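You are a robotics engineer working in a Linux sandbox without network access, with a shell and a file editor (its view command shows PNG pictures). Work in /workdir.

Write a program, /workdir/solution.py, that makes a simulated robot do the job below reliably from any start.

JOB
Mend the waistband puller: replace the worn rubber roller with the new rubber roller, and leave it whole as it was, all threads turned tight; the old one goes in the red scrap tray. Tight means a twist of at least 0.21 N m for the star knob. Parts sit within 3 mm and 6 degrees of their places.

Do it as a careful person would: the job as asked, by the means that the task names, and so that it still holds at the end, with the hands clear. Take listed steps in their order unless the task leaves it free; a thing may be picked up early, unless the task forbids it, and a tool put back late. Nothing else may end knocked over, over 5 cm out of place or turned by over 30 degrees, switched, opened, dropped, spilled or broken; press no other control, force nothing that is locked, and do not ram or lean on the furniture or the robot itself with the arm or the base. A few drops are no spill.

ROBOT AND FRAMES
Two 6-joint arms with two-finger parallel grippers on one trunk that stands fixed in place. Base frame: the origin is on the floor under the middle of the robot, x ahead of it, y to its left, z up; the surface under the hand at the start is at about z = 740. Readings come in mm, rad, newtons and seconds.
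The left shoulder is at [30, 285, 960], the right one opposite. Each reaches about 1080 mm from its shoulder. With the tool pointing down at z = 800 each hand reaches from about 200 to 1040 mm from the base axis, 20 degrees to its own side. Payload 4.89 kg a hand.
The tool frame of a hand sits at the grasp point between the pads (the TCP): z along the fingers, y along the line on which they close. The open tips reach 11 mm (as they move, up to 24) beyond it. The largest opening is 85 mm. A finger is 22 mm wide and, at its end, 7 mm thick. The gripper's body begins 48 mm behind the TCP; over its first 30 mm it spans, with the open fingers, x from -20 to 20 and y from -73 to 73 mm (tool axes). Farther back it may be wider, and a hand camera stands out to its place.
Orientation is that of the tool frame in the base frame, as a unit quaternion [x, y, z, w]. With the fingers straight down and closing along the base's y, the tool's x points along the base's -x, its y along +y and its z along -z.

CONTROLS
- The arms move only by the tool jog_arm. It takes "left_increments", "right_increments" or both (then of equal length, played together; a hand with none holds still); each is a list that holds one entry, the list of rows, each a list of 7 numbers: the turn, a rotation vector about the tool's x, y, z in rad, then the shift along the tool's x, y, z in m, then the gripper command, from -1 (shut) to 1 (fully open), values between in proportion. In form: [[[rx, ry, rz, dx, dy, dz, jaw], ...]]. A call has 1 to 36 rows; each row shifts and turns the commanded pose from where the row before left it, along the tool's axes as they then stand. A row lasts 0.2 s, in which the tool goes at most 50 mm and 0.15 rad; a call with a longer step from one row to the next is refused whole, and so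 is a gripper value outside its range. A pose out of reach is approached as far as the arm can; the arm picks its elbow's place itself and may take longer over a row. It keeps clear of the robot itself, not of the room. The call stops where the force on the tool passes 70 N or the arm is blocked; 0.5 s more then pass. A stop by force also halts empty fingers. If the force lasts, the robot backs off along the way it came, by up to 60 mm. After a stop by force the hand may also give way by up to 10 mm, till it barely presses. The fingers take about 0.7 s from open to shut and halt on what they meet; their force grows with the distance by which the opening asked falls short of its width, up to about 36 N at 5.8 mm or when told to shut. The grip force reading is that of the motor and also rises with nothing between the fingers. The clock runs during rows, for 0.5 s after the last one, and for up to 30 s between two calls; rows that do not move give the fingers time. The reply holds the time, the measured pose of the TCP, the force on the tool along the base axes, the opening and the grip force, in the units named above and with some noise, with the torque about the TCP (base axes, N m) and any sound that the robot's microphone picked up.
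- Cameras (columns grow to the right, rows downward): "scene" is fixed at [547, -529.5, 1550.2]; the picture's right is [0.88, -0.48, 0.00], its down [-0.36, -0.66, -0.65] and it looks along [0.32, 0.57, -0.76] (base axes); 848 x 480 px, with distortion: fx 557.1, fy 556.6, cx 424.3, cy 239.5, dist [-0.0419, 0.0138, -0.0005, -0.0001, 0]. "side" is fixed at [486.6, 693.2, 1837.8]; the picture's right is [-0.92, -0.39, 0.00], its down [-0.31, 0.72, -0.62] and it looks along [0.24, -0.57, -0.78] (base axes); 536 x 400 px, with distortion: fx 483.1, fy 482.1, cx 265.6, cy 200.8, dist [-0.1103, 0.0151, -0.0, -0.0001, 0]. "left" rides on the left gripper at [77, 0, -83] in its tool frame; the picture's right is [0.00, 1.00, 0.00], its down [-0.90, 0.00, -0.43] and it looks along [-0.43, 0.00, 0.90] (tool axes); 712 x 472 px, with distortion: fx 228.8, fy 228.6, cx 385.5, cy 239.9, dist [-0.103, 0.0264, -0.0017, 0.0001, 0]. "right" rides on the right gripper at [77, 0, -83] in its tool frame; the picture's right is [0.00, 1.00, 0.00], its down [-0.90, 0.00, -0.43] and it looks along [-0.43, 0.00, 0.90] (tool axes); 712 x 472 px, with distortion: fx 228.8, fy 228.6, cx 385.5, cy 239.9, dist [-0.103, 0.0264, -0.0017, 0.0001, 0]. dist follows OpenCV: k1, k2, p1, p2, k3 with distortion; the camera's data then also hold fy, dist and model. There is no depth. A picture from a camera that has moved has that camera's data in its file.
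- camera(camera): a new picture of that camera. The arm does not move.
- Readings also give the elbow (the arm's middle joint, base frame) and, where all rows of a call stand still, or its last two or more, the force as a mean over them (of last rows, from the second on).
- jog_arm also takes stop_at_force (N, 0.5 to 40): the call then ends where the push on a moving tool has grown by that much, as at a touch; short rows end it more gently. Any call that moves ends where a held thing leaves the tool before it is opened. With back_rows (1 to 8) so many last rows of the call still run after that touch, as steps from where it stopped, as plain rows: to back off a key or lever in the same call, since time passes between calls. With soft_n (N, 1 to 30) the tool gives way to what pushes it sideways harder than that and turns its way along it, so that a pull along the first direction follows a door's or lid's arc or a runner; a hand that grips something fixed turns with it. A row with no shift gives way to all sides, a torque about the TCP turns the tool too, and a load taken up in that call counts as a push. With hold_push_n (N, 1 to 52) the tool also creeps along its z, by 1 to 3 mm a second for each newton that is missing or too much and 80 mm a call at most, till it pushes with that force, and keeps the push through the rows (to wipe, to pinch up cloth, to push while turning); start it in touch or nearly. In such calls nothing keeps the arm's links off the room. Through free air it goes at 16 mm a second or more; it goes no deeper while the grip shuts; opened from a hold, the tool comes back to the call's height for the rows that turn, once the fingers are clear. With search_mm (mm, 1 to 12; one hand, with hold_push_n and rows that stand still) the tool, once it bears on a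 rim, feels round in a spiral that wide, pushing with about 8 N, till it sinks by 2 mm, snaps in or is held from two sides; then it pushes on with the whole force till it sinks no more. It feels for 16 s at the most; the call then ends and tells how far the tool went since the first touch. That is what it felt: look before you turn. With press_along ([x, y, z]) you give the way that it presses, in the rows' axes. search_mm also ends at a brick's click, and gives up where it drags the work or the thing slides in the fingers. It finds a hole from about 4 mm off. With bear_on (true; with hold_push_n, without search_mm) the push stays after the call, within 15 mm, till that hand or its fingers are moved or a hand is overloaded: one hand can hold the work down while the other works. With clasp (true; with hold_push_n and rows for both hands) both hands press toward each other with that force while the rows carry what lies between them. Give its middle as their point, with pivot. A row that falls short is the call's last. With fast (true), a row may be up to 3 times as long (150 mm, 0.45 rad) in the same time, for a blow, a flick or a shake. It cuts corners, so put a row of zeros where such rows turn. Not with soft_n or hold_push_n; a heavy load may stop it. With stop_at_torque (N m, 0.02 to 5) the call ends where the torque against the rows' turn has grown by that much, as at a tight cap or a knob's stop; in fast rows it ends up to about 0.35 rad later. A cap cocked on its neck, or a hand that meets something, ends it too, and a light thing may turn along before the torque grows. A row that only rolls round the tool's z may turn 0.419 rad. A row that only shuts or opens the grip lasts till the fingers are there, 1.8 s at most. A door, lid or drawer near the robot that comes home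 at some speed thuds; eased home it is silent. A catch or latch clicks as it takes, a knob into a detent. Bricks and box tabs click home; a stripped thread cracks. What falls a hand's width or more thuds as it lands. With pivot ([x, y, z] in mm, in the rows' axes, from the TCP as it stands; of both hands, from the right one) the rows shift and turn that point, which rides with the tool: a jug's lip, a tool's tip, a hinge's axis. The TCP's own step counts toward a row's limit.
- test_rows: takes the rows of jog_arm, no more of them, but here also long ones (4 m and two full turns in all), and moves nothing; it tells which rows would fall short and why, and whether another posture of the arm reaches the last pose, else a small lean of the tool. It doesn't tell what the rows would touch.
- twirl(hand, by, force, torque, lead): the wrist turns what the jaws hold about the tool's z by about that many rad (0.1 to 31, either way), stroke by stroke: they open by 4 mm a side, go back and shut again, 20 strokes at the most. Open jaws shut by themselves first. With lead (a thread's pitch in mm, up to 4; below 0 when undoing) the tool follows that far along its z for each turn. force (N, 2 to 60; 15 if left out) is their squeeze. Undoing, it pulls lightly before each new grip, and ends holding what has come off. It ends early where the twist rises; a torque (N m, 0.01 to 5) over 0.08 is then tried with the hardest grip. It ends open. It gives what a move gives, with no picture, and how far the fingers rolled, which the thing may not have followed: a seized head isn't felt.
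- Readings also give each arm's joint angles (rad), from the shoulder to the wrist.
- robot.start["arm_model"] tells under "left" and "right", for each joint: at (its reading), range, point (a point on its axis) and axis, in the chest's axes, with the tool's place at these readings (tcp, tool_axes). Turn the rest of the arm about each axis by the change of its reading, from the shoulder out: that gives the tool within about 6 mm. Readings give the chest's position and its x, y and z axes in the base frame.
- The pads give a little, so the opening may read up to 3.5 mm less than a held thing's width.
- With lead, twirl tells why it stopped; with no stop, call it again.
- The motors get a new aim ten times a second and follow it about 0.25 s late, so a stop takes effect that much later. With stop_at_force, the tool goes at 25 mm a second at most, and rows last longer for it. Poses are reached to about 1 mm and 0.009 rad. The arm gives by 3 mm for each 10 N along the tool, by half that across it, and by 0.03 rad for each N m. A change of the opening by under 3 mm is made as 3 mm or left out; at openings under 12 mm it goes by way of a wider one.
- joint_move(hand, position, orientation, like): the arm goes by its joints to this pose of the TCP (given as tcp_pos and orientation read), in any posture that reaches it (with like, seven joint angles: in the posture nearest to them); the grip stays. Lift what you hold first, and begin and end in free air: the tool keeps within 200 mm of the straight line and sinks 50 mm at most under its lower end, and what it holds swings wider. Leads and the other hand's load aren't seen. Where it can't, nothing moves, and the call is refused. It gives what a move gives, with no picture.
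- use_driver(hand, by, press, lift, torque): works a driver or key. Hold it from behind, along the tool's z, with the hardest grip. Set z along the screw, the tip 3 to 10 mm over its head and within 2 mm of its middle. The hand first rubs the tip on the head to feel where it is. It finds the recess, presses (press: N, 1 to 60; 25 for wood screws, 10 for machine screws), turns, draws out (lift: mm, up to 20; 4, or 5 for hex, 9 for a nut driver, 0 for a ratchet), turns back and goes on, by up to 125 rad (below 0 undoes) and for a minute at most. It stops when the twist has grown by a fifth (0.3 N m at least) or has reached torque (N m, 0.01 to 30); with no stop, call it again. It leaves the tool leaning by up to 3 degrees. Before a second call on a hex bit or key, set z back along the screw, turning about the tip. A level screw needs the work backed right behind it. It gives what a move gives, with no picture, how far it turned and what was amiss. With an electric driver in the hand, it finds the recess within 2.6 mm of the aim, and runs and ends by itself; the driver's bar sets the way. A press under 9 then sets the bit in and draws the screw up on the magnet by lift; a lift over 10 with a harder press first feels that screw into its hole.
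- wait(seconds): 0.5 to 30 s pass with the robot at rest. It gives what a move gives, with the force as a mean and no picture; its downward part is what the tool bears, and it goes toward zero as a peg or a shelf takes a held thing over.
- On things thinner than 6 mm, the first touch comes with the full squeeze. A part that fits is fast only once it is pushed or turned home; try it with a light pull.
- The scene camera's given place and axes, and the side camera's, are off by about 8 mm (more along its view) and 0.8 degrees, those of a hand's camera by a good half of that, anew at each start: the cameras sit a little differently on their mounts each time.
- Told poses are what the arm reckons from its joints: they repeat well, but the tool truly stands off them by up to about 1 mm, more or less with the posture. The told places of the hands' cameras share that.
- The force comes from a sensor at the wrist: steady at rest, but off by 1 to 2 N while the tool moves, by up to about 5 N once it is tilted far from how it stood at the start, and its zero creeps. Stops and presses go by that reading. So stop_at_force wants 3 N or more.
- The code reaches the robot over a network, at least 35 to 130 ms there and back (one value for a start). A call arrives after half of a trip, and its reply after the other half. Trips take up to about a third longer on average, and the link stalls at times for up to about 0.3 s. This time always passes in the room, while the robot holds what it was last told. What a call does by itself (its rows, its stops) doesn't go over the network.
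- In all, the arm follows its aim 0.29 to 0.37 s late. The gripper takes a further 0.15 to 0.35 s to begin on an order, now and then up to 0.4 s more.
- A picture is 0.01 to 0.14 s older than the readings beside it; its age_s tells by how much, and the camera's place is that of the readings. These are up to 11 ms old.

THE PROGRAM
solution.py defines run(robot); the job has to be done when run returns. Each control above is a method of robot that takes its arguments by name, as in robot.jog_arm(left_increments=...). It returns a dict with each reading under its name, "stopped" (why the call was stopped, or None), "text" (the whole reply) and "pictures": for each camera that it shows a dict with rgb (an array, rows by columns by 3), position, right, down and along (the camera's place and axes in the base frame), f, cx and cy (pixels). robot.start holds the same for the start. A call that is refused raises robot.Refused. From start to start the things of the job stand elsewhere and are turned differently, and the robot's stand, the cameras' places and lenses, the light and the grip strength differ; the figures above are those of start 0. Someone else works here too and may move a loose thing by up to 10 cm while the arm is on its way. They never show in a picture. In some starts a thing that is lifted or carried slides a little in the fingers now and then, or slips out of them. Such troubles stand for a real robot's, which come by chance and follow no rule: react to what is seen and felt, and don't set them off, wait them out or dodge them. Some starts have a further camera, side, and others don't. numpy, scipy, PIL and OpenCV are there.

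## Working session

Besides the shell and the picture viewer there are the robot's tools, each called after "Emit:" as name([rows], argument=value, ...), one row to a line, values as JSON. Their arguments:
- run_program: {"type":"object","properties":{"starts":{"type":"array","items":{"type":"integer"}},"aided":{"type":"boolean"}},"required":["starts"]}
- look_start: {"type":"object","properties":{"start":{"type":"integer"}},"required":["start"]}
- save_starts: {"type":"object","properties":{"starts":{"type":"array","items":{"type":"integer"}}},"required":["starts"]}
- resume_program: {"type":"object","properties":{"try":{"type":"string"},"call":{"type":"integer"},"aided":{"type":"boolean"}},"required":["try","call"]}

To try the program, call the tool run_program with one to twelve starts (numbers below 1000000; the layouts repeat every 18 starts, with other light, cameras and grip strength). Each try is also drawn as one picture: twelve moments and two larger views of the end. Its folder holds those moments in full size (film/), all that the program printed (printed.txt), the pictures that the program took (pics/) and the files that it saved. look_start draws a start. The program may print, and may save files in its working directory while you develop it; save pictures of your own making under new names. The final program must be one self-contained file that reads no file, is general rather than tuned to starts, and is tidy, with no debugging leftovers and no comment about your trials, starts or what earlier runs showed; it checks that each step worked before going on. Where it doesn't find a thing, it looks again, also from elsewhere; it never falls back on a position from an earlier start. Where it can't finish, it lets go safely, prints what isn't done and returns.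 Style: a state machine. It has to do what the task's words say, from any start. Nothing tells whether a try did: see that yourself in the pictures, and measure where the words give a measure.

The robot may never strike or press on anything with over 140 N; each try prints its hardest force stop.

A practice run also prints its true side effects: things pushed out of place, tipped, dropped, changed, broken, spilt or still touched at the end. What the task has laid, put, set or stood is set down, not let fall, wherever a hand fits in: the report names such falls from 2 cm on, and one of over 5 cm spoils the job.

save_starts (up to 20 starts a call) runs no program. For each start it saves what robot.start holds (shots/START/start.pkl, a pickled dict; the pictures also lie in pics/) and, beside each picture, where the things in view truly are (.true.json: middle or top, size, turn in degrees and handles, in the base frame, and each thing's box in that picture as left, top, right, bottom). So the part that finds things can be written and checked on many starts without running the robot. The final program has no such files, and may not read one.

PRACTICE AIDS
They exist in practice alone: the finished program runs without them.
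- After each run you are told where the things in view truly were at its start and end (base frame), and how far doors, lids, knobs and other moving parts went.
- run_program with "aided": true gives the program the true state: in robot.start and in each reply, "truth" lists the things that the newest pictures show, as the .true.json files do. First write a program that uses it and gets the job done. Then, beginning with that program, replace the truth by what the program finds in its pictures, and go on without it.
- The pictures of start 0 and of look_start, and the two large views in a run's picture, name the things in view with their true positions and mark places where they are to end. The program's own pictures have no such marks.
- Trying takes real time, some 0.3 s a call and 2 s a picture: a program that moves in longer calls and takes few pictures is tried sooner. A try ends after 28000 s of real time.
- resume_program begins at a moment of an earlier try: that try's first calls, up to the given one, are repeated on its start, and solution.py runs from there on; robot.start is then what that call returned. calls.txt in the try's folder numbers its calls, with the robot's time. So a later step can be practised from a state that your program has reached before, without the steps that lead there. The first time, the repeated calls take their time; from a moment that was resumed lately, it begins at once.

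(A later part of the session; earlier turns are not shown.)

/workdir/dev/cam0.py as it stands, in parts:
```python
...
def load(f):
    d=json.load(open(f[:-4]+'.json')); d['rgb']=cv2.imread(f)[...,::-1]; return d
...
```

View /workdir/v/a.png

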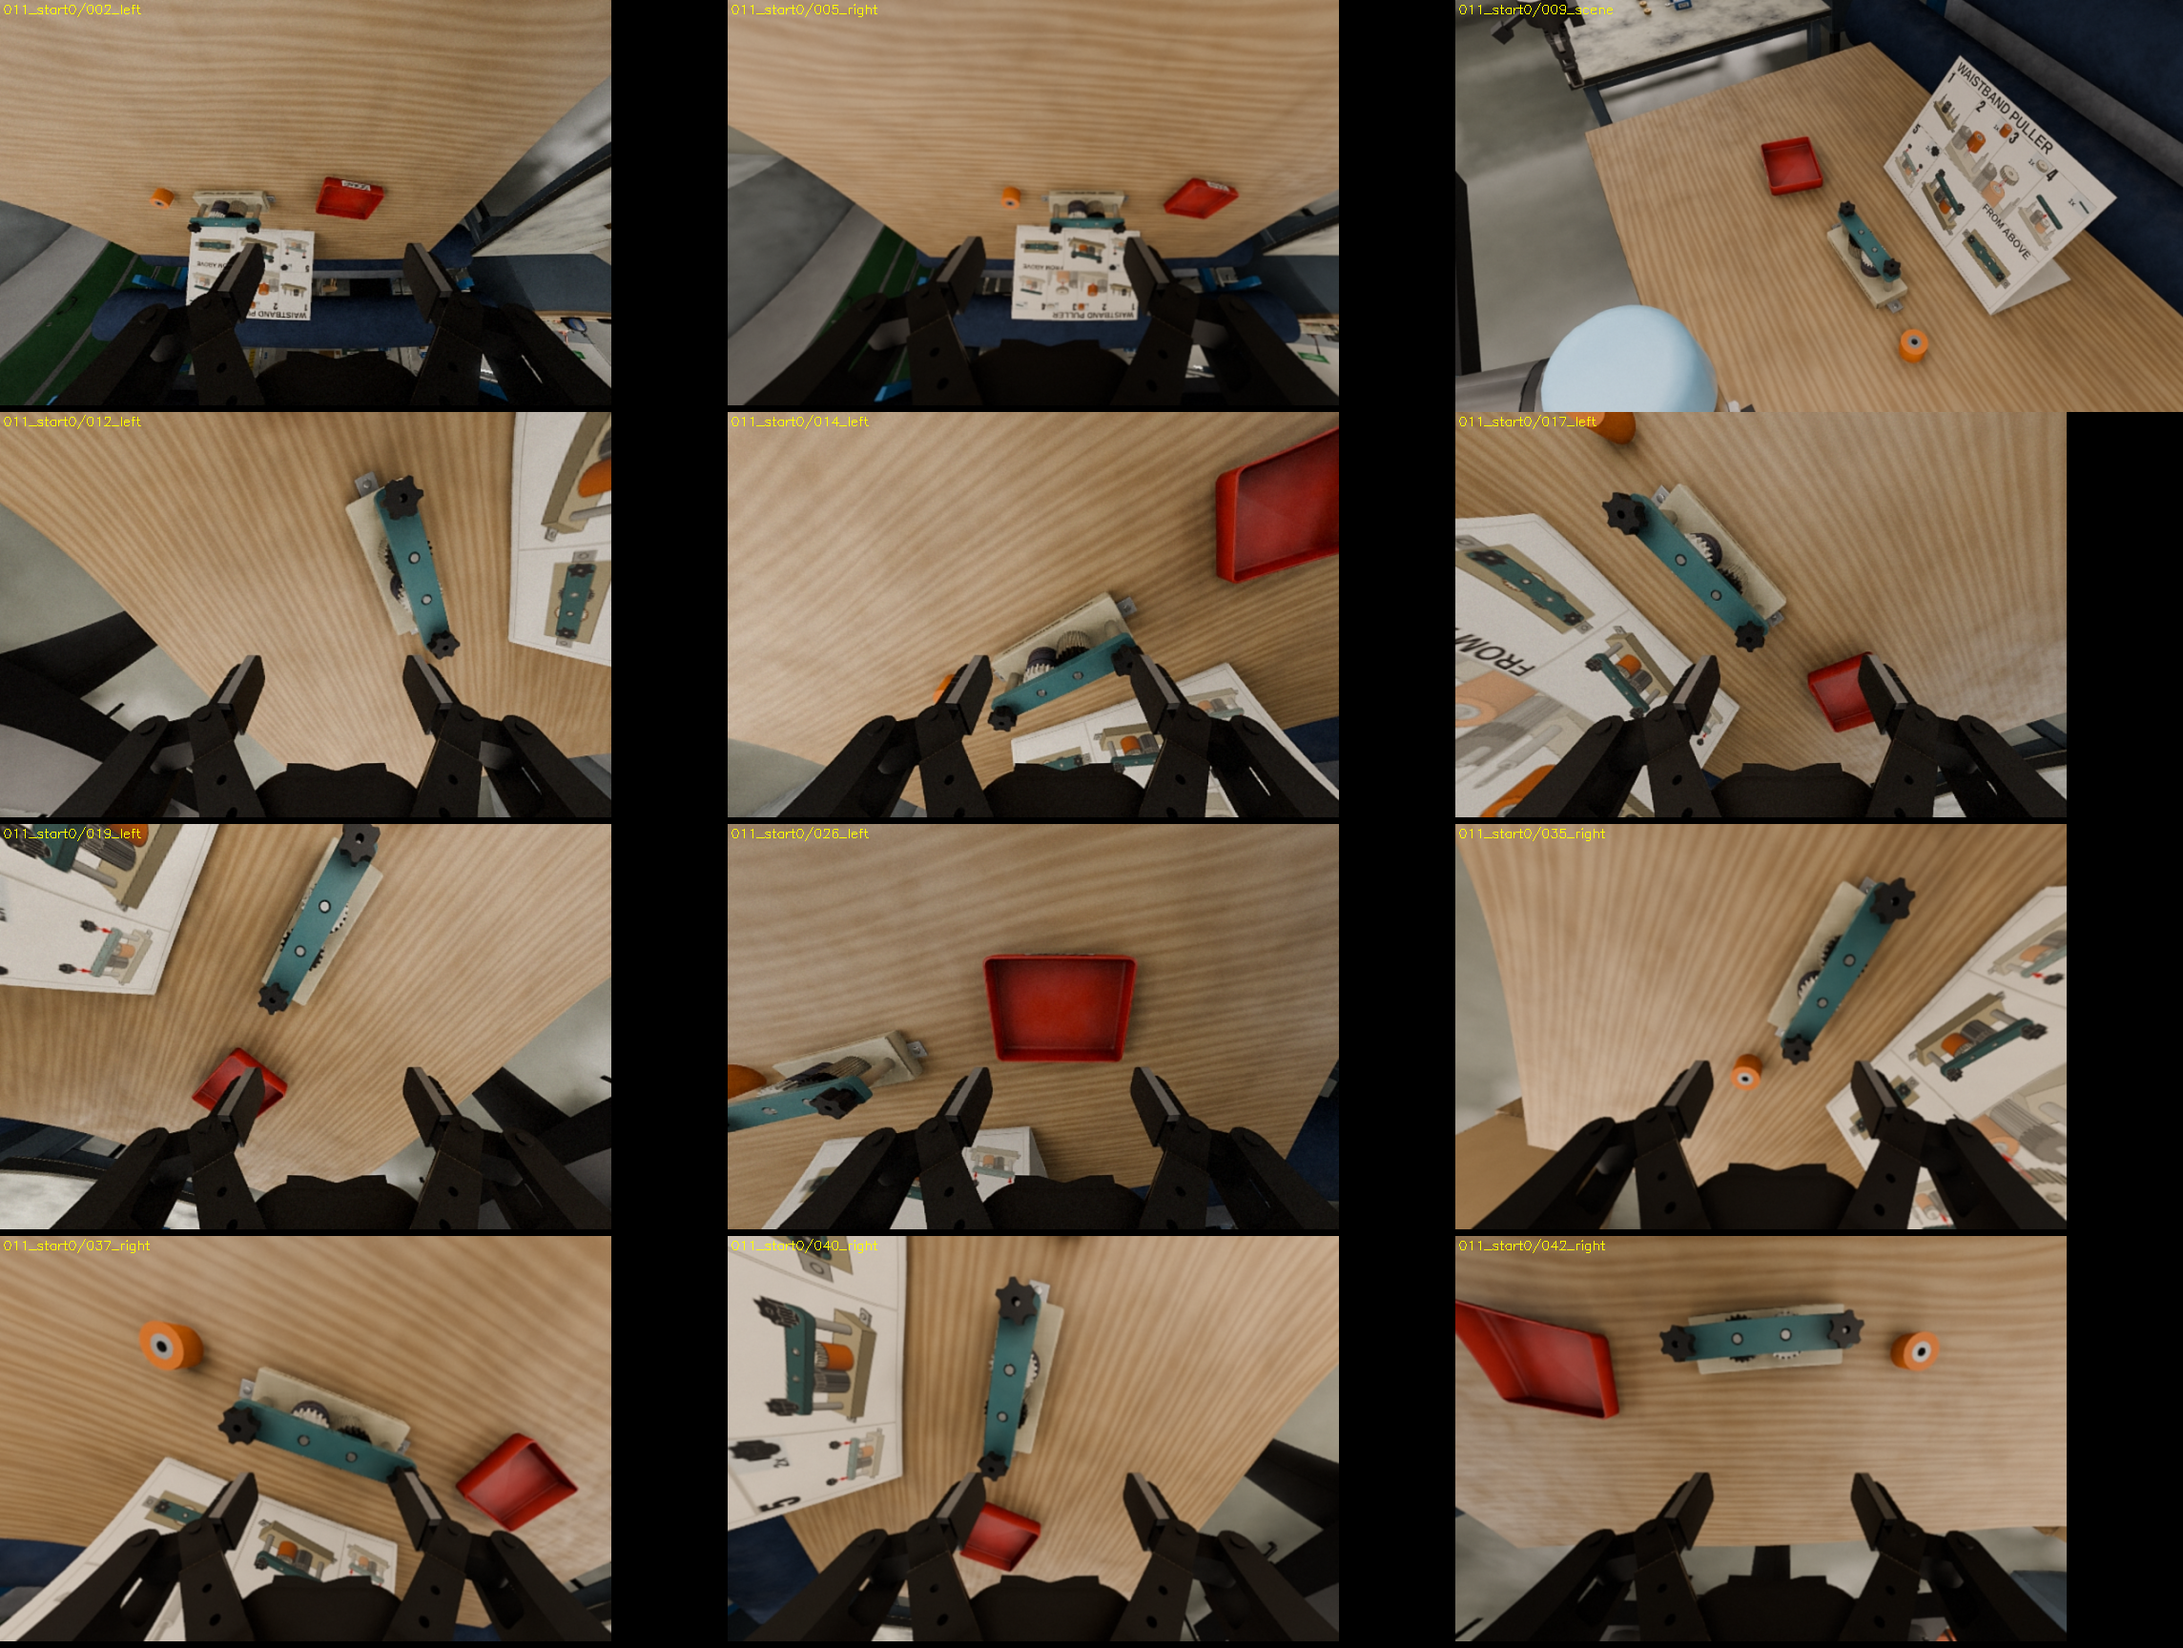

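Emit:
run_program(starts=[1,4,5,6,8,10,11,12,13,14,15,17], aided=true)

```text
start 1: the program ran to its end; ended at 99 s after 39 calls; force stops 0; side effects: none; picture: runs/012_start1/film.png
truly, at the start (base frame, mm): new rubber roller middle [919.0, -241.0, 758.0], turned -71.0 degrees; nylon gear middle [870.0, -123.0, 806.0], turned -90.0 degrees; bearing plate middle [870.0, -100.0, 818.0], turned -90.0 degrees; star knob middle [870.0, -23.0, 832.0], turned -90.0 degrees; star knob middle [870.0, -177.0, 832.0], turned -90.0 degrees; worn rubber roller middle [870.0, -123.0, 782.0], turned -90.0 degrees; red scrap tray top [844.0, 148.0, 744.0], turned -112.0 degrees
truly, at the end (base frame, mm): new rubber roller middle [919.0, -241.0, 758.0], turned -71.0 degrees; nylon gear middle [870.0, -123.0, 806.0], turned -90.0 degrees; bearing plate middle [870.0, -100.0, 818.0], turned -90.0 degrees; star knob middle [870.0, -23.0, 832.0], turned -90.0 degrees; star knob middle [870.0, -177.0, 832.0], turned -90.0 degrees; worn rubber roller middle [870.0, -123.0, 782.0], turned -90.0 degrees; red scrap tray top [844.0, 148.0, 744.0], turned -112.0 degrees
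left -1.45 90 Pose(pos=array([776.86763018, -87.40072412, 930.        ]), yaw=-2.0206884413132062, tilt=0.0)
left 0 120 Pose(pos=array([802.67765835, -56.78307838, 900.        ]), yaw=-0.5706884413132063, tilt=0.0)
left 1.45 90 Pose(pos=array([819.7696297 , -20.56896098, 930.        ]), yaw=0.8793115586867937, tilt=0.0)
left 2.7 50 Pose(pos=array([806.72643105, -39.06770938, 950.        ]), yaw=2.129311558686794, tilt=0.0)
right -1.45 50 Pose(pos=array([ 842.5601428 , -153.52609793,  930.        ]), yaw=-1.0739491233782, tilt=0.0)
right 0 50 Pose(pos=array([ 860.69877799, -103.67250175,  900.        ]), yaw=0.37605087662180015, tilt=0.0)
right 1.45 50 Pose(pos=array([813.39422119, -79.65854656, 930.        ]), yaw=1.8260508766218, tilt=0.0)
right 2.7 50 Pose(pos=array([ 783.57977369, -115.74271428,  950.        ]), yaw=3.0760508766218004, tilt=0.0)
touch True 847.2 [0.  0.5 1.5] 0.0
t 98.7

start 4: the program ran to its end; ended at 141 s after 63 calls; force stops 0; side effects: none; picture: runs/012_start4/film.png
truly, at the start (base frame, mm): new rubber roller middle [726.0, -54.0, 758.0], turned 170.0 degrees; nylon gear middle [820.0, 77.0, 806.0], turned -90.0 degrees; bearing plate middle [820.0, 100.0, 818.0], turned -90.0 degrees; star knob middle [820.0, 177.0, 832.0], turned -90.0 degrees; star knob middle [820.0, 23.0, 832.0], turned -90.0 degrees; worn rubber roller middle [820.0, 77.0, 782.0], turned -90.0 degrees; red scrap tray top [752.0, 323.0, 744.0], turned -59.0 degrees; red scrap tray middle [752.0, 323.0, 755.0], turned -59.0 degrees
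truly, at the end (base frame, mm): new rubber roller middle [726.0, -54.0, 758.0], turned 170.0 degrees; nylon gear middle [820.0, 77.0, 806.0], turned -90.0 degrees; bearing plate middle [820.0, 100.0, 818.0], turned -90.0 degrees; star knob middle [820.0, 177.0, 832.0], turned -90.0 degrees; star knob middle [820.0, 23.0, 832.0], turned -90.0 degrees; worn rubber roller middle [820.0, 77.0, 782.0], turned -90.0 degrees; red scrap tray top [752.0, 323.0, 744.0], turned -59.0 degrees; red scrap tray middle [752.0, 323.0, 755.0], turned -59.0 degrees
left -1.45 50 Pose(pos=array([762.95144684,  80.93559588, 930.        ]), yaw=-1.8485224456664202, tilt=0.0)
left 0 50 Pose(pos=array([810.78364625, 103.88057   , 900.        ]), yaw=-0.39852244566642026, tilt=0.0)
left 1.45 50 Pose(pos=array([793.76978485, 154.12914867, 930.        ]), yaw=1.0514775543335797, tilt=0.0)
left 2.7 50 Pose(pos=array([747.2231467 , 149.19164758, 950.        ]), yaw=2.30147755433358, tilt=0.0)
touch True 847.3 [-0.1 -0.3  1. ] 0.0
right -1.45 50 Pose(pos=array([805.13547171,  41.71591365, 930.        ]), yaw=-0.8499497865982464, tilt=0.0)
right 0 70 Pose(pos=array([795.24078216,  83.05948253, 900.        ]), yaw=0.6000502134017536, tilt=0.0)
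right 1.45 50 Pose(pos=array([760.28994701, 107.25937284, 930.        ]), yaw=2.0500502134017538, tilt=0.0)
right 2.7 50 Pose(pos=array([739.23576303,  65.45399307, 950.        ]), yaw=3.3000502134017538, tilt=0.0)
touch True 846.5 [0.2 0.  1.3] 0.0
t 141.1

start 5: the program ran to its end; ended at 106 s after 42 calls; force stops 0; side effects: none; picture: runs/012_start5/film.png
truly, at the start (base frame, mm): new rubber roller middle [906.0, -20.0, 758.0], turned 168.0 degrees; nylon gear middle [820.0, -73.0, 806.0], turned -90.0 degrees; bearing plate middle [820.0, -50.0, 818.0], turned -90.0 degrees; star knob middle [820.0, 27.0, 832.0], turned -90.0 degrees; star knob middle [820.0, -127.0, 832.0], turned -90.0 degrees; worn rubber roller middle [820.0, -73.0, 782.0], turned -90.0 degrees; red scrap tray top [935.0, 140.0, 744.0], turned -114.0 degrees
truly, at the end (base frame, mm): new rubber roller middle [906.0, -20.0, 758.0], turned 168.0 degrees; nylon gear middle [820.0, -73.0, 806.0], turned -90.0 degrees; bearing plate middle [820.0, -50.0, 818.0], turned -90.0 degrees; star knob middle [820.0, 27.0, 832.0], turned -90.0 degrees; star knob middle [820.0, -127.0, 832.0], turned -90.0 degrees; worn rubber roller middle [820.0, -73.0, 782.0], turned -90.0 degrees; red scrap tray top [935.0, 140.0, 744.0], turned -114.0 degrees
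left -1.45 50 Pose(pos=array([760.68888134, -60.00900221, 930.        ]), yaw=-2.0038543924717978, tilt=0.0)
left 0 50 Pose(pos=array([811.49496447, -44.74030698, 900.        ]), yaw=-0.5538543924717979, tilt=0.0)
left 1.45 50 Pose(pos=array([802.45980608,   7.53547184, 930.        ]), yaw=0.896145607528202, tilt=0.0)
left 2.7 50 Pose(pos=array([755.70970752,   9.85855712, 950.        ]), yaw=2.146145607528202, tilt=0.0)
touch True 846.9 [ 0.1 -0.3  1.3] 0.0
right -1.45 50 Pose(pos=array([ 796.75972473, -105.47863127,  930.        ]), yaw=-0.9969340066202697, tilt=0.0)
right 0 50 Pose(pos=array([811.00890729, -54.3772425 , 900.        ]), yaw=0.45306599337973025, tilt=0.0)
right 1.45 50 Pose(pos=array([761.99696076, -34.074035  , 930.        ]), yaw=1.9030659933797303, tilt=0.0)
right 2.7 50 Pose(pos=array([735.04716918, -72.34513603, 950.        ]), yaw=3.1530659933797303, tilt=0.0)
touch True 848.1 [-0.1  0.2  1.4] 0.0
t 106.0

start 6: the program ran to its end; ended at 107 s after 44 calls; force stops 0; side effects: none; picture: runs/012_start6/film.png
truly, at the start (base frame, mm): new rubber roller middle [822.0, -66.0, 758.0], turned -177.0 degrees; nylon gear middle [820.0, 127.0, 806.0], turned -90.0 degrees; bearing plate middle [820.0, 150.0, 818.0], turned -90.0 degrees; star knob middle [820.0, 227.0, 832.0], turned -90.0 degrees; star knob middle [820.0, 73.0, 832.0], turned -90.0 degrees; worn rubber roller middle [820.0, 127.0, 782.0], turned -90.0 degrees; red scrap tray top [856.0, 419.0, 744.0], turned -106.0 degrees; red scrap tray middle [856.0, 419.0, 755.0], turned -106.0 degrees
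truly, at the end (base frame, mm): new rubber roller middle [822.0, -66.0, 758.0], turned -177.0 degrees; nylon gear middle [820.0, 127.0, 806.0], turned -90.0 degrees; bearing plate middle [820.0, 150.0, 818.0], turned -90.0 degrees; star knob middle [820.0, 227.0, 832.0], turned -90.0 degrees; star knob middle [820.0, 73.0, 832.0], turned -90.0 degrees; worn rubber roller middle [820.0, 127.0, 782.0], turned -90.0 degrees; red scrap tray top [856.0, 419.0, 744.0], turned -106.0 degrees
left -1.45 50 Pose(pos=array([764.13481737, 127.70492673, 930.        ]), yaw=-1.7913143835692096, tilt=0.0)
left 0 50 Pose(pos=array([810.57684479, 153.34725945, 900.        ]), yaw=-0.34131438356920973, tilt=0.0)
left 1.45 50 Pose(pos=array([790.71776089, 202.5408355 , 930.        ]), yaw=1.1086856164307903, tilt=0.0)
left 2.7 50 Pose(pos=array([744.52958083, 194.95002112, 950.        ]), yaw=2.3586856164307903, tilt=0.0)
touch True 846.7 [ 0.1 -0.2  1. ] 0.0
right -1.45 80 Pose(pos=array([783.67634564,  73.12754453, 930.        ]), yaw=-0.8065620437832568, tilt=0.0)
right 0 100 Pose(pos=array([771.9977266, 114.0030314, 900.       ]), yaw=0.6434379562167432, tilt=0.0)
right 1.45 80 Pose(pos=array([736.03013448, 136.66418506, 930.        ]), yaw=2.093437956216743, tilt=0.0)
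right 2.7 50 Pose(pos=array([740.81017333, 111.98342572, 950.        ]), yaw=3.3434379562167433, tilt=0.0)
t 106.5

start 8: the program ran to its end; ended at 116 s after 54 calls; force stops 0; side effects: none; picture: runs/012_start8/film.png
truly, at the start (base frame, mm): new rubber roller middle [899.0, -174.0, 758.0], turned -97.0 degrees; nylon gear middle [820.0, -173.0, 806.0], turned -90.0 degrees; bearing plate middle [820.0, -150.0, 818.0], turned -90.0 degrees; star knob middle [820.0, -73.0, 832.0], turned -90.0 degrees; star knob middle [820.0, -227.0, 832.0], turned -90.0 degrees; worn rubber roller middle [820.0, -173.0, 782.0], turned -90.0 degrees; red scrap tray top [923.0, 132.0, 744.0], turned -128.0 degrees; red scrap tray middle [923.0, 132.0, 755.0], turned -128.0 degrees
truly, at the end (base frame, mm): new rubber roller middle [899.0, -174.0, 758.0], turned -97.0 degrees; nylon gear middle [820.0, -173.0, 806.0], turned -90.0 degrees; bearing plate middle [820.0, -150.0, 818.0], turned -90.0 degrees; star knob middle [820.0, -73.0, 832.0], turned -90.0 degrees; star knob middle [820.0, -227.0, 832.0], turned -90.0 degrees; worn rubber roller middle [820.0, -173.0, 782.0], turned -90.0 degrees; red scrap tray top [923.0, 132.0, 744.0], turned -128.0 degrees
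left -1.45 80 Pose(pos=array([ 736.03097683, -136.65888218,  930.        ]), yaw=-2.0935011087932844, tilt=0.0)
left 0 100 Pose(pos=array([ 772., -114.,  900.]), yaw=-0.6435011087932844, tilt=0.0)
left 1.45 80 Pose(pos=array([783.6812004 , -73.12525075, 930.        ]), yaw=0.8064988912067156, tilt=0.0)
left 2.7 50 Pose(pos=array([761.32680858, -84.62611242, 950.        ]), yaw=2.056498891206716, tilt=0.0)
right -1.45 50 Pose(pos=array([ 790.71994145, -202.54205072,  930.        ]), yaw=-1.108644114746153, tilt=0.0)
right 0 50 Pose(pos=array([ 810.57698371, -153.34765052,  900.        ]), yaw=0.34135588525384686, tilt=0.0)
right 1.45 50 Pose(pos=array([ 764.13389214, -127.70724524,  930.        ]), yaw=1.791355885253847, tilt=0.0)
right 2.7 50 Pose(pos=array([ 733.08569856, -162.73549264,  950.        ]), yaw=3.041355885253847, tilt=0.0)
touch True 846.4 [0.  0.1 0.7] 0.0
t 116.2

start 10: the program ran to its end; ended at 112 s after 47 calls; force stops 0; side effects: none; picture: runs/012_start10/film.png
truly, at the start (base frame, mm): new rubber roller middle [810.0, -27.0, 758.0], turned 88.0 degrees; nylon gear middle [870.0, -123.0, 806.0], turned -90.0 degrees; bearing plate middle [870.0, -100.0, 818.0], turned -90.0 degrees; star knob middle [870.0, -23.0, 832.0], turned -90.0 degrees; star knob middle [870.0, -177.0, 832.0], turned -90.0 degrees; worn rubber roller middle [870.0, -123.0, 782.0], turned -90.0 degrees; red scrap tray top [950.0, 149.0, 744.0], turned -114.0 degrees
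truly, at the end (base frame, mm): new rubber roller middle [810.0, -27.0, 758.0], turned 88.0 degrees; nylon gear middle [870.0, -123.0, 806.0], turned -90.0 degrees; bearing plate middle [870.0, -100.0, 818.0], turned -90.0 degrees; star knob middle [870.0, -23.0, 832.0], turned -90.0 degrees; star knob middle [870.0, -177.0, 832.0], turned -90.0 degrees; worn rubber roller middle [870.0, -123.0, 782.0], turned -90.0 degrees; red scrap tray top [950.0, 149.0, 744.0], turned -114.0 degrees
left -1.45 90 Pose(pos=array([776.86794291, -87.39841269, 930.        ]), yaw=-2.020713260189359, tilt=0.0)
left 0 120 Pose(pos=array([802.67873096, -56.78140753, 900.        ]), yaw=-0.5707132601893592, tilt=0.0)
left 1.45 90 Pose(pos=array([819.77160111, -20.56771434, 930.        ]), yaw=0.8792867398106408, tilt=0.0)
left 2.7 50 Pose(pos=array([806.72794334, -39.06613902, 950.        ]), yaw=2.1292867398106408, tilt=0.0)
right -1.45 50 Pose(pos=array([ 842.57037396, -153.53134164,  930.        ]), yaw=-1.0737579893626266, tilt=0.0)
right 0 50 Pose(pos=array([ 860.6994801 , -103.67427947,  900.        ]), yaw=0.3762420106373734, tilt=0.0)
right 1.45 50 Pose(pos=array([813.39033428, -79.66936622, 930.        ]), yaw=1.8262420106373733, tilt=0.0)
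right 2.7 50 Pose(pos=array([ 783.58278424, -115.75923184,  950.        ]), yaw=3.0762420106373733, tilt=0.0)
touch True 847.5 [ 0.1 -0.3  0.8] 0.0
t 111.7

start 11: the program ran to its end; ended at 120 s after 52 calls; force stops 0; side effects: none; picture: runs/012_start11/film.png
truly, at the start (base frame, mm): new rubber roller middle [751.0, -129.0, 758.0], turned -51.0 degrees; nylon gear middle [870.0, -123.0, 806.0], turned -90.0 degrees; bearing plate middle [870.0, -100.0, 818.0], turned -90.0 degrees; star knob middle [870.0, -23.0, 832.0], turned -90.0 degrees; star knob middle [870.0, -177.0, 832.0], turned -90.0 degrees; worn rubber roller middle [870.0, -123.0, 782.0], turned -90.0 degrees; red scrap tray top [778.0, 87.0, 744.0], turned -158.0 degrees; red scrap tray middle [778.0, 87.0, 755.0], turned -158.0 degrees
truly, at the end (base frame, mm): new rubber roller middle [751.0, -129.0, 758.0], turned -51.0 degrees; nylon gear middle [870.0, -123.0, 806.0], turned -90.0 degrees; bearing plate middle [870.0, -100.0, 818.0], turned -90.0 degrees; star knob middle [870.0, -23.0, 832.0], turned -90.0 degrees; star knob middle [870.0, -177.0, 832.0], turned -90.0 degrees; worn rubber roller middle [870.0, -123.0, 782.0], turned -90.0 degrees; red scrap tray top [778.0, 87.0, 744.0], turned -158.0 degrees
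left -1.45 90 Pose(pos=array([776.8697529, -87.3850432, 930.       ]), yaw=-2.0208568156801263, tilt=0.0)
left 0 120 Pose(pos=array([802.68493592, -56.77174364, 900.        ]), yaw=-0.5708568156801263, tilt=0.0)
left 1.45 90 Pose(pos=array([819.78300457, -20.56050459, 930.        ]), yaw=0.8791431843198737, tilt=0.0)
left 2.7 50 Pose(pos=array([806.73669138, -39.0570566 , 950.        ]), yaw=2.129143184319874, tilt=0.0)
right -1.45 50 Pose(pos=array([ 842.56691531, -153.52956928,  930.        ]), yaw=-1.0738226001746947, tilt=0.0)
right 0 50 Pose(pos=array([ 860.69924272, -103.67367854,  900.        ]), yaw=0.37617739982530535, tilt=0.0)
right 1.45 50 Pose(pos=array([813.39164798, -79.66570866, 930.        ]), yaw=1.8261773998253052, tilt=0.0)
right 2.7 50 Pose(pos=array([ 783.5817662 , -115.75364832,  950.        ]), yaw=3.0761773998253057, tilt=0.0)
touch True 847.0 [0.  0.6 1.1] 0.0
t 119.8

start 12: the program ran to its end; ended at 124 s after 54 calls; force stops 0; side effects: none; picture: runs/012_start12/film.png
truly, at the start (base frame, mm): new rubber roller middle [726.0, -16.0, 758.0], turned -63.0 degrees; nylon gear middle [820.0, -73.0, 806.0], turned -90.0 degrees; bearing plate middle [820.0, -50.0, 818.0], turned -90.0 degrees; star knob middle [820.0, 27.0, 832.0], turned -90.0 degrees; star knob middle [820.0, -127.0, 832.0], turned -90.0 degrees; worn rubber roller middle [820.0, -73.0, 782.0], turned -90.0 degrees; red scrap tray top [969.0, 125.0, 744.0], turned -58.0 degrees
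truly, at the end (base frame, mm): new rubber roller middle [726.0, -16.0, 758.0], turned -63.0 degrees; nylon gear middle [820.0, -73.0, 806.0], turned -90.0 degrees; bearing plate middle [820.0, -50.0, 818.0], turned -90.0 degrees; star knob middle [820.0, 27.0, 832.0], turned -90.0 degrees; star knob middle [820.0, -127.0, 832.0], turned -90.0 degrees; worn rubber roller middle [820.0, -73.0, 782.0], turned -90.0 degrees; red scrap tray top [969.0, 125.0, 744.0], turned -58.0 degrees
left -1.45 50 Pose(pos=array([760.68888134, -60.00900221, 930.        ]), yaw=-2.0038543924717978, tilt=0.0)
left 0 50 Pose(pos=array([811.49496447, -44.74030698, 900.        ]), yaw=-0.5538543924717979, tilt=0.0)
left 1.45 50 Pose(pos=array([802.45980608,   7.53547184, 930.        ]), yaw=0.896145607528202, tilt=0.0)
left 2.7 50 Pose(pos=array([755.70970752,   9.85855712, 950.        ]), yaw=2.146145607528202, tilt=0.0)
touch True 846.4 [0.5 0.7 0.8] 0.0
right -1.45 50 Pose(pos=array([ 796.75972473, -105.47863127,  930.        ]), yaw=-0.9969340066202697, tilt=0.0)
right 0 50 Pose(pos=array([811.00890729, -54.3772425 , 900.        ]), yaw=0.45306599337973025, tilt=0.0)
right 1.45 50 Pose(pos=array([761.99696076, -34.074035  , 930.        ]), yaw=1.9030659933797303, tilt=0.0)
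right 2.7 50 Pose(pos=array([735.04716918, -72.34513603, 950.        ]), yaw=3.1530659933797303, tilt=0.0)
touch True 846.9 [ 0.8 -0.5  1.3] 0.0
t 123.9

start 13: the program ran to its end; ended at 106 s after 44 calls; force stops 0; side effects: none; picture: runs/012_start13/film.png
truly, at the start (base frame, mm): new rubber roller middle [711.0, -286.0, 758.0], turned 159.0 degrees; nylon gear middle [870.0, -123.0, 806.0], turned -90.0 degrees; bearing plate middle [870.0, -100.0, 818.0], turned -90.0 degrees; star knob middle [870.0, -23.0, 832.0], turned -90.0 degrees; star knob middle [870.0, -177.0, 832.0], turned -90.0 degrees; worn rubber roller middle [870.0, -123.0, 782.0], turned -90.0 degrees; red scrap tray top [841.0, 207.0, 744.0], turned -85.0 degrees; red scrap tray middle [841.0, 207.0, 755.0], turned -85.0 degrees
truly, at the end (base frame, mm): new rubber roller middle [711.0, -286.0, 758.0], turned 159.0 degrees; nylon gear middle [870.0, -123.0, 806.0], turned -90.0 degrees; bearing plate middle [870.0, -100.0, 818.0], turned -90.0 degrees; star knob middle [870.0, -23.0, 832.0], turned -90.0 degrees; star knob middle [870.0, -177.0, 832.0], turned -90.0 degrees; worn rubber roller middle [870.0, -123.0, 782.0], turned -90.0 degrees; red scrap tray top [841.0, 207.0, 744.0], turned -85.0 degrees
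left -1.45 90 Pose(pos=array([776.86723585, -87.4036393 , 930.        ]), yaw=-2.0206571398934052, tilt=0.0)
left 0 120 Pose(pos=array([802.67630563, -56.78518569, 900.        ]), yaw=-0.5706571398934052, tilt=0.0)
left 1.45 90 Pose(pos=array([819.76714342, -20.5705333 , 930.        ]), yaw=0.8793428601065948, tilt=0.0)
left 2.7 50 Pose(pos=array([806.72452381, -39.06968997, 950.        ]), yaw=2.129342860106595, tilt=0.0)
right -1.45 50 Pose(pos=array([ 842.56811581, -153.5301845 ,  930.        ]), yaw=-1.073800173387775, tilt=0.0)
right 0 50 Pose(pos=array([ 860.69932511, -103.67388713,  900.        ]), yaw=0.37619982661222506, tilt=0.0)
right 1.45 50 Pose(pos=array([813.39119196, -79.66697821, 930.        ]), yaw=1.826199826612225, tilt=0.0)
right 2.7 50 Pose(pos=array([ 783.58211953, -115.7555864 ,  950.        ]), yaw=3.0761998266122252, tilt=0.0)
touch True 846.9 [ 0.2 -0.3  1. ] 0.0
t 106.4

start 14: the program ran to its end; ended at 105 s after 46 calls; force stops 0; side effects: none; picture: runs/012_start14/film.png
truly, at the start (base frame, mm): new rubber roller middle [982.0, 101.0, 758.0], turned 176.0 degrees; nylon gear middle [870.0, 77.0, 806.0], turned -90.0 degrees; bearing plate middle [870.0, 100.0, 818.0], turned -90.0 degrees; star knob middle [870.0, 177.0, 832.0], turned -90.0 degrees; star knob middle [870.0, 23.0, 832.0], turned -90.0 degrees; worn rubber roller middle [870.0, 77.0, 782.0], turned -90.0 degrees; red scrap tray top [817.0, 262.0, 744.0], turned -137.0 degrees
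truly, at the end (base frame, mm): new rubber roller middle [982.0, 101.0, 758.0], turned 176.0 degrees; nylon gear middle [870.0, 77.0, 806.0], turned -90.0 degrees; bearing plate middle [870.0, 100.0, 818.0], turned -90.0 degrees; star knob middle [870.0, 177.0, 832.0], turned -90.0 degrees; star knob middle [870.0, 23.0, 832.0], turned -90.0 degrees; worn rubber roller middle [870.0, 77.0, 782.0], turned -90.0 degrees; red scrap tray top [817.0, 262.0, 744.0], turned -137.0 degrees; red scrap tray middle [817.0, 262.0, 755.0], turned -137.0 degrees
left -1.45 50 Pose(pos=array([813.39119196,  79.66697821, 930.        ]), yaw=-1.826199826612225, tilt=0.0)
left 0 50 Pose(pos=array([860.69932511, 103.67388713, 900.        ]), yaw=-0.37619982661222506, tilt=0.0)
left 1.45 50 Pose(pos=array([842.56811581, 153.5301845 , 930.        ]), yaw=1.073800173387775, tilt=0.0)
left 2.7 50 Pose(pos=array([796.14328306, 147.55495695, 950.        ]), yaw=2.323800173387775, tilt=0.0)
touch True 847.2 [ 0.  -0.2  1.4] 0.0
right -1.45 90 Pose(pos=array([819.76714342,  20.5705333 , 930.        ]), yaw=-0.8793428601065948, tilt=0.0)
right 0 120 Pose(pos=array([802.67630563,  56.78518569, 900.        ]), yaw=0.5706571398934052, tilt=0.0)
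right 1.45 90 Pose(pos=array([776.86723585,  87.4036393 , 930.        ]), yaw=2.0206571398934052, tilt=0.0)
right 2.7 50 Pose(pos=array([788.25538164,  67.8424824 , 950.        ]), yaw=3.2706571398934052, tilt=0.0)
t 105.2

start 15: the program ran to its end; ended at 128 s after 57 calls; force stops 0; side effects: none; picture: runs/012_start15/film.png
truly, at the start (base frame, mm): new rubber roller middle [763.0, -256.0, 758.0], turned 7.0 degrees; nylon gear middle [820.0, 27.0, 806.0], turned -90.0 degrees; bearing plate middle [820.0, 50.0, 818.0], turned -90.0 degrees; star knob middle [820.0, 127.0, 832.0], turned -90.0 degrees; star knob middle [820.0, -27.0, 832.0], turned -90.0 degrees; worn rubber roller middle [820.0, 27.0, 782.0], turned -90.0 degrees; red scrap tray top [858.0, 281.0, 744.0], turned -121.0 degrees
truly, at the end (base frame, mm): new rubber roller middle [763.0, -256.0, 758.0], turned 7.0 degrees; nylon gear middle [820.0, 27.0, 806.0], turned -90.0 degrees; bearing plate middle [820.0, 50.0, 818.0], turned -90.0 degrees; star knob middle [820.0, 127.0, 832.0], turned -90.0 degrees; star knob middle [820.0, -27.0, 832.0], turned -90.0 degrees; worn rubber roller middle [820.0, 27.0, 782.0], turned -90.0 degrees; red scrap tray top [858.0, 281.0, 744.0], turned -121.0 degrees
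left -1.45 50 Pose(pos=array([761.99613603,  34.077039  , 930.        ]), yaw=-1.903117783353145, tilt=0.0)
left 0 50 Pose(pos=array([811.009134  ,  54.37770814, 900.        ]), yaw=-0.45311778335314506, tilt=0.0)
left 1.45 50 Pose(pos=array([796.762598  , 105.47983481, 930.        ]), yaw=0.996882216646855, tilt=0.0)
left 2.7 50 Pose(pos=array([750.01588161, 103.08965758, 950.        ]), yaw=2.246882216646855, tilt=0.0)
touch True 847.4 [-0.4  0.   0.5] 0.0
right -1.45 50 Pose(pos=array([802.46319299,  -7.53650426, 930.        ]), yaw=-0.8960867415623172, tilt=0.0)
right 0 50 Pose(pos=array([811.49527411,  44.73980633, 900.        ]), yaw=0.5539132584376828, tilt=0.0)
right 1.45 50 Pose(pos=array([760.68829225,  60.00551079, 930.        ]), yaw=2.0039132584376826, tilt=0.0)
right 2.7 50 Pose(pos=array([737.72842373,  19.21564834, 950.        ]), yaw=3.253913258437683, tilt=0.0)
touch True 846.7 [-0.5  0.2  1. ] 0.0
t 128.2

start 17: the program ran to its end; ended at 127 s after 57 calls; force stops 0; side effects: none; picture: runs/012_start17/film.png
truly, at the start (base frame, mm): new rubber roller middle [818.0, -172.0, 758.0], turned 141.0 degrees; nylon gear middle [820.0, -23.0, 806.0], turned -90.0 degrees; bearing plate middle [820.0, 0.0, 818.0], turned -90.0 degrees; star knob middle [820.0, 77.0, 832.0], turned -90.0 degrees; star knob middle [820.0, -77.0, 832.0], turned -90.0 degrees; worn rubber roller middle [820.0, -23.0, 782.0], turned -90.0 degrees; red scrap tray top [838.0, 292.0, 744.0], turned -90.0 degrees
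truly, at the end (base frame, mm): new rubber roller middle [818.0, -172.0, 758.0], turned 141.0 degrees; nylon gear middle [820.0, -23.0, 806.0], turned -90.0 degrees; bearing plate middle [820.0, 0.0, 818.0], turned -90.0 degrees; star knob middle [820.0, 77.0, 832.0], turned -90.0 degrees; star knob middle [820.0, -77.0, 832.0], turned -90.0 degrees; worn rubber roller middle [820.0, -23.0, 782.0], turned -90.0 degrees; red scrap tray top [838.0, 292.0, 744.0], turned -90.0 degrees
left -1.45 50 Pose(pos=array([761.24878767, -12.89511429, 930.        ]), yaw=-1.9549727999572082, tilt=0.0)
left 0 50 Pose(pos=array([811.24812366,   4.83783635, 900.        ]), yaw=-0.5049727999572081, tilt=0.0)
left 1.45 50 Pose(pos=array([799.66945165,  56.6096964 , 930.        ]), yaw=0.9450272000427918, tilt=0.0)
left 2.7 50 Pose(pos=array([752.86168366,  56.64569751, 950.        ]), yaw=2.195027200042792, tilt=0.0)
touch True 847.1 [0.1 0.3 0.2] 0.0
right -1.45 50 Pose(pos=array([799.66945165, -56.6096964 , 930.        ]), yaw=-0.9450272000427918, tilt=0.0)
right 0 50 Pose(pos=array([811.24812366,  -4.83783635, 900.        ]), yaw=0.5049727999572081, tilt=0.0)
right 1.45 50 Pose(pos=array([761.24878767,  12.89511429, 930.        ]), yaw=1.9549727999572082, tilt=0.0)
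right 2.7 50 Pose(pos=array([736.32093228, -26.72269063, 950.        ]), yaw=3.204972799957208, tilt=0.0)
touch True 846.9 [-0.8  0.3  1.1] 0.0
t 126.7
```

```bash
cd /workdir; mkdir -p data; for d in runs/011_* runs/012_*; do cp $d/log.pkl data/$(basename $d).pkl; done; cat > dev/t1.py <<'E'
import pickle,glob,cv2,numpy as np
ims=[]
for f in sorted(glob.glob('data/01*.pkl'),key=lambda s:int(s.split('start')[1][:-4])):
    L=pickle.load(open(f,'rb'))['log']
    lo=[l for l in L if l['tag']=='lookout']; ca=[l for l in L if l['tag']=='calib']
    row=[]
    for l in (lo[0],lo[1],ca[2],ca[5]):
        im=cv2.imdecode(l['png'],1)
        im=im[140:390,130:600] if l['tag']=='lookout' else cv2.resize(im[0:378],(470,250),interpolation=cv2.INTER_AREA)
        cv2.putText(im,f[5:-4],(3,14),0,0.45,(0,255,255),1); row.append(im)
    ims.append(np.hstack(row))
    print(f,[ (round(l['pic']['f']),round(l['pic']['cx']),round(l['pic']['cy']),np.round(l['pic']['dist'][:2],2).tolist(),cv2.imdecode(l['png'],1).shape[:2]) for l in lo])
cv2.imwrite('v/a.png',np.vstack(ims[:7])); cv2.imwrite('v/b.png',np.vstack(ims[7:]))
E
python3 dev/t1.py
```

```text
data/011_start0.pkl [(229, 386, 240, [-0.1, 0.03], (472, 712)), (229, 386, 240, [-0.1, 0.03], (472, 712))]
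data/012_start1.pkl [(229, 386, 240, [-0.1, 0.03], (472, 712)), (229, 386, 240, [-0.1, 0.03], (472, 712))]
data/011_start3.pkl [(229, 386, 240, [-0.1, 0.03], (472, 712)), (229, 386, 240, [-0.1, 0.03], (472, 712))]
data/012_start4.pkl [(229, 386, 240, [-0.1, 0.03], (472, 712)), (229, 386, 240, [-0.1, 0.03], (472, 712))]
data/012_start5.pkl [(229, 386, 240, [-0.1, 0.03], (472, 712)), (229, 386, 240, [-0.1, 0.03], (472, 712))]
data/012_start6.pkl [(229, 386, 240, [-0.1, 0.03], (472, 712)), (229, 386, 240, [-0.1, 0.03], (472, 712))]
data/012_start8.pkl [(229, 386, 240, [-0.1, 0.03], (472, 712)), (229, 386, 240, [-0.1, 0.03], (472, 712))]
data/012_start10.pkl [(229, 386, 240, [-0.1, 0.03], (472, 712)), (229, 386, 240, [-0.1, 0.03], (472, 712))]
data/012_start11.pkl [(229, 386, 240, [-0.1, 0.03], (472, 712)), (229, 386, 240, [-0.1, 0.03], (472, 712))]
data/012_start12.pkl [(229, 386, 240, [-0.1, 0.03], (472, 712)), (229, 386, 240, [-0.1, 0.03], (472, 712))]
data/012_start13.pkl [(229, 386, 240, [-0.1, 0.03], (472, 712)), (229, 386, 240, [-0.1, 0.03], (472, 712))]
data/012_start14.pkl [(229, 386, 240, [-0.1, 0.03], (472, 712)), (229, 386, 240, [-0.1, 0.03], (472, 712))]
data/012_start15.pkl [(229, 386, 240, [-0.1, 0.03], (472, 712)), (229, 386, 240, [-0.1, 0.03], (472, 712))]
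data/012_start17.pkl [(229, 386, 240, [-0.1, 0.03], (472, 712)), (229, 386, 240, [-0.1, 0.03], (472, 712))]
```

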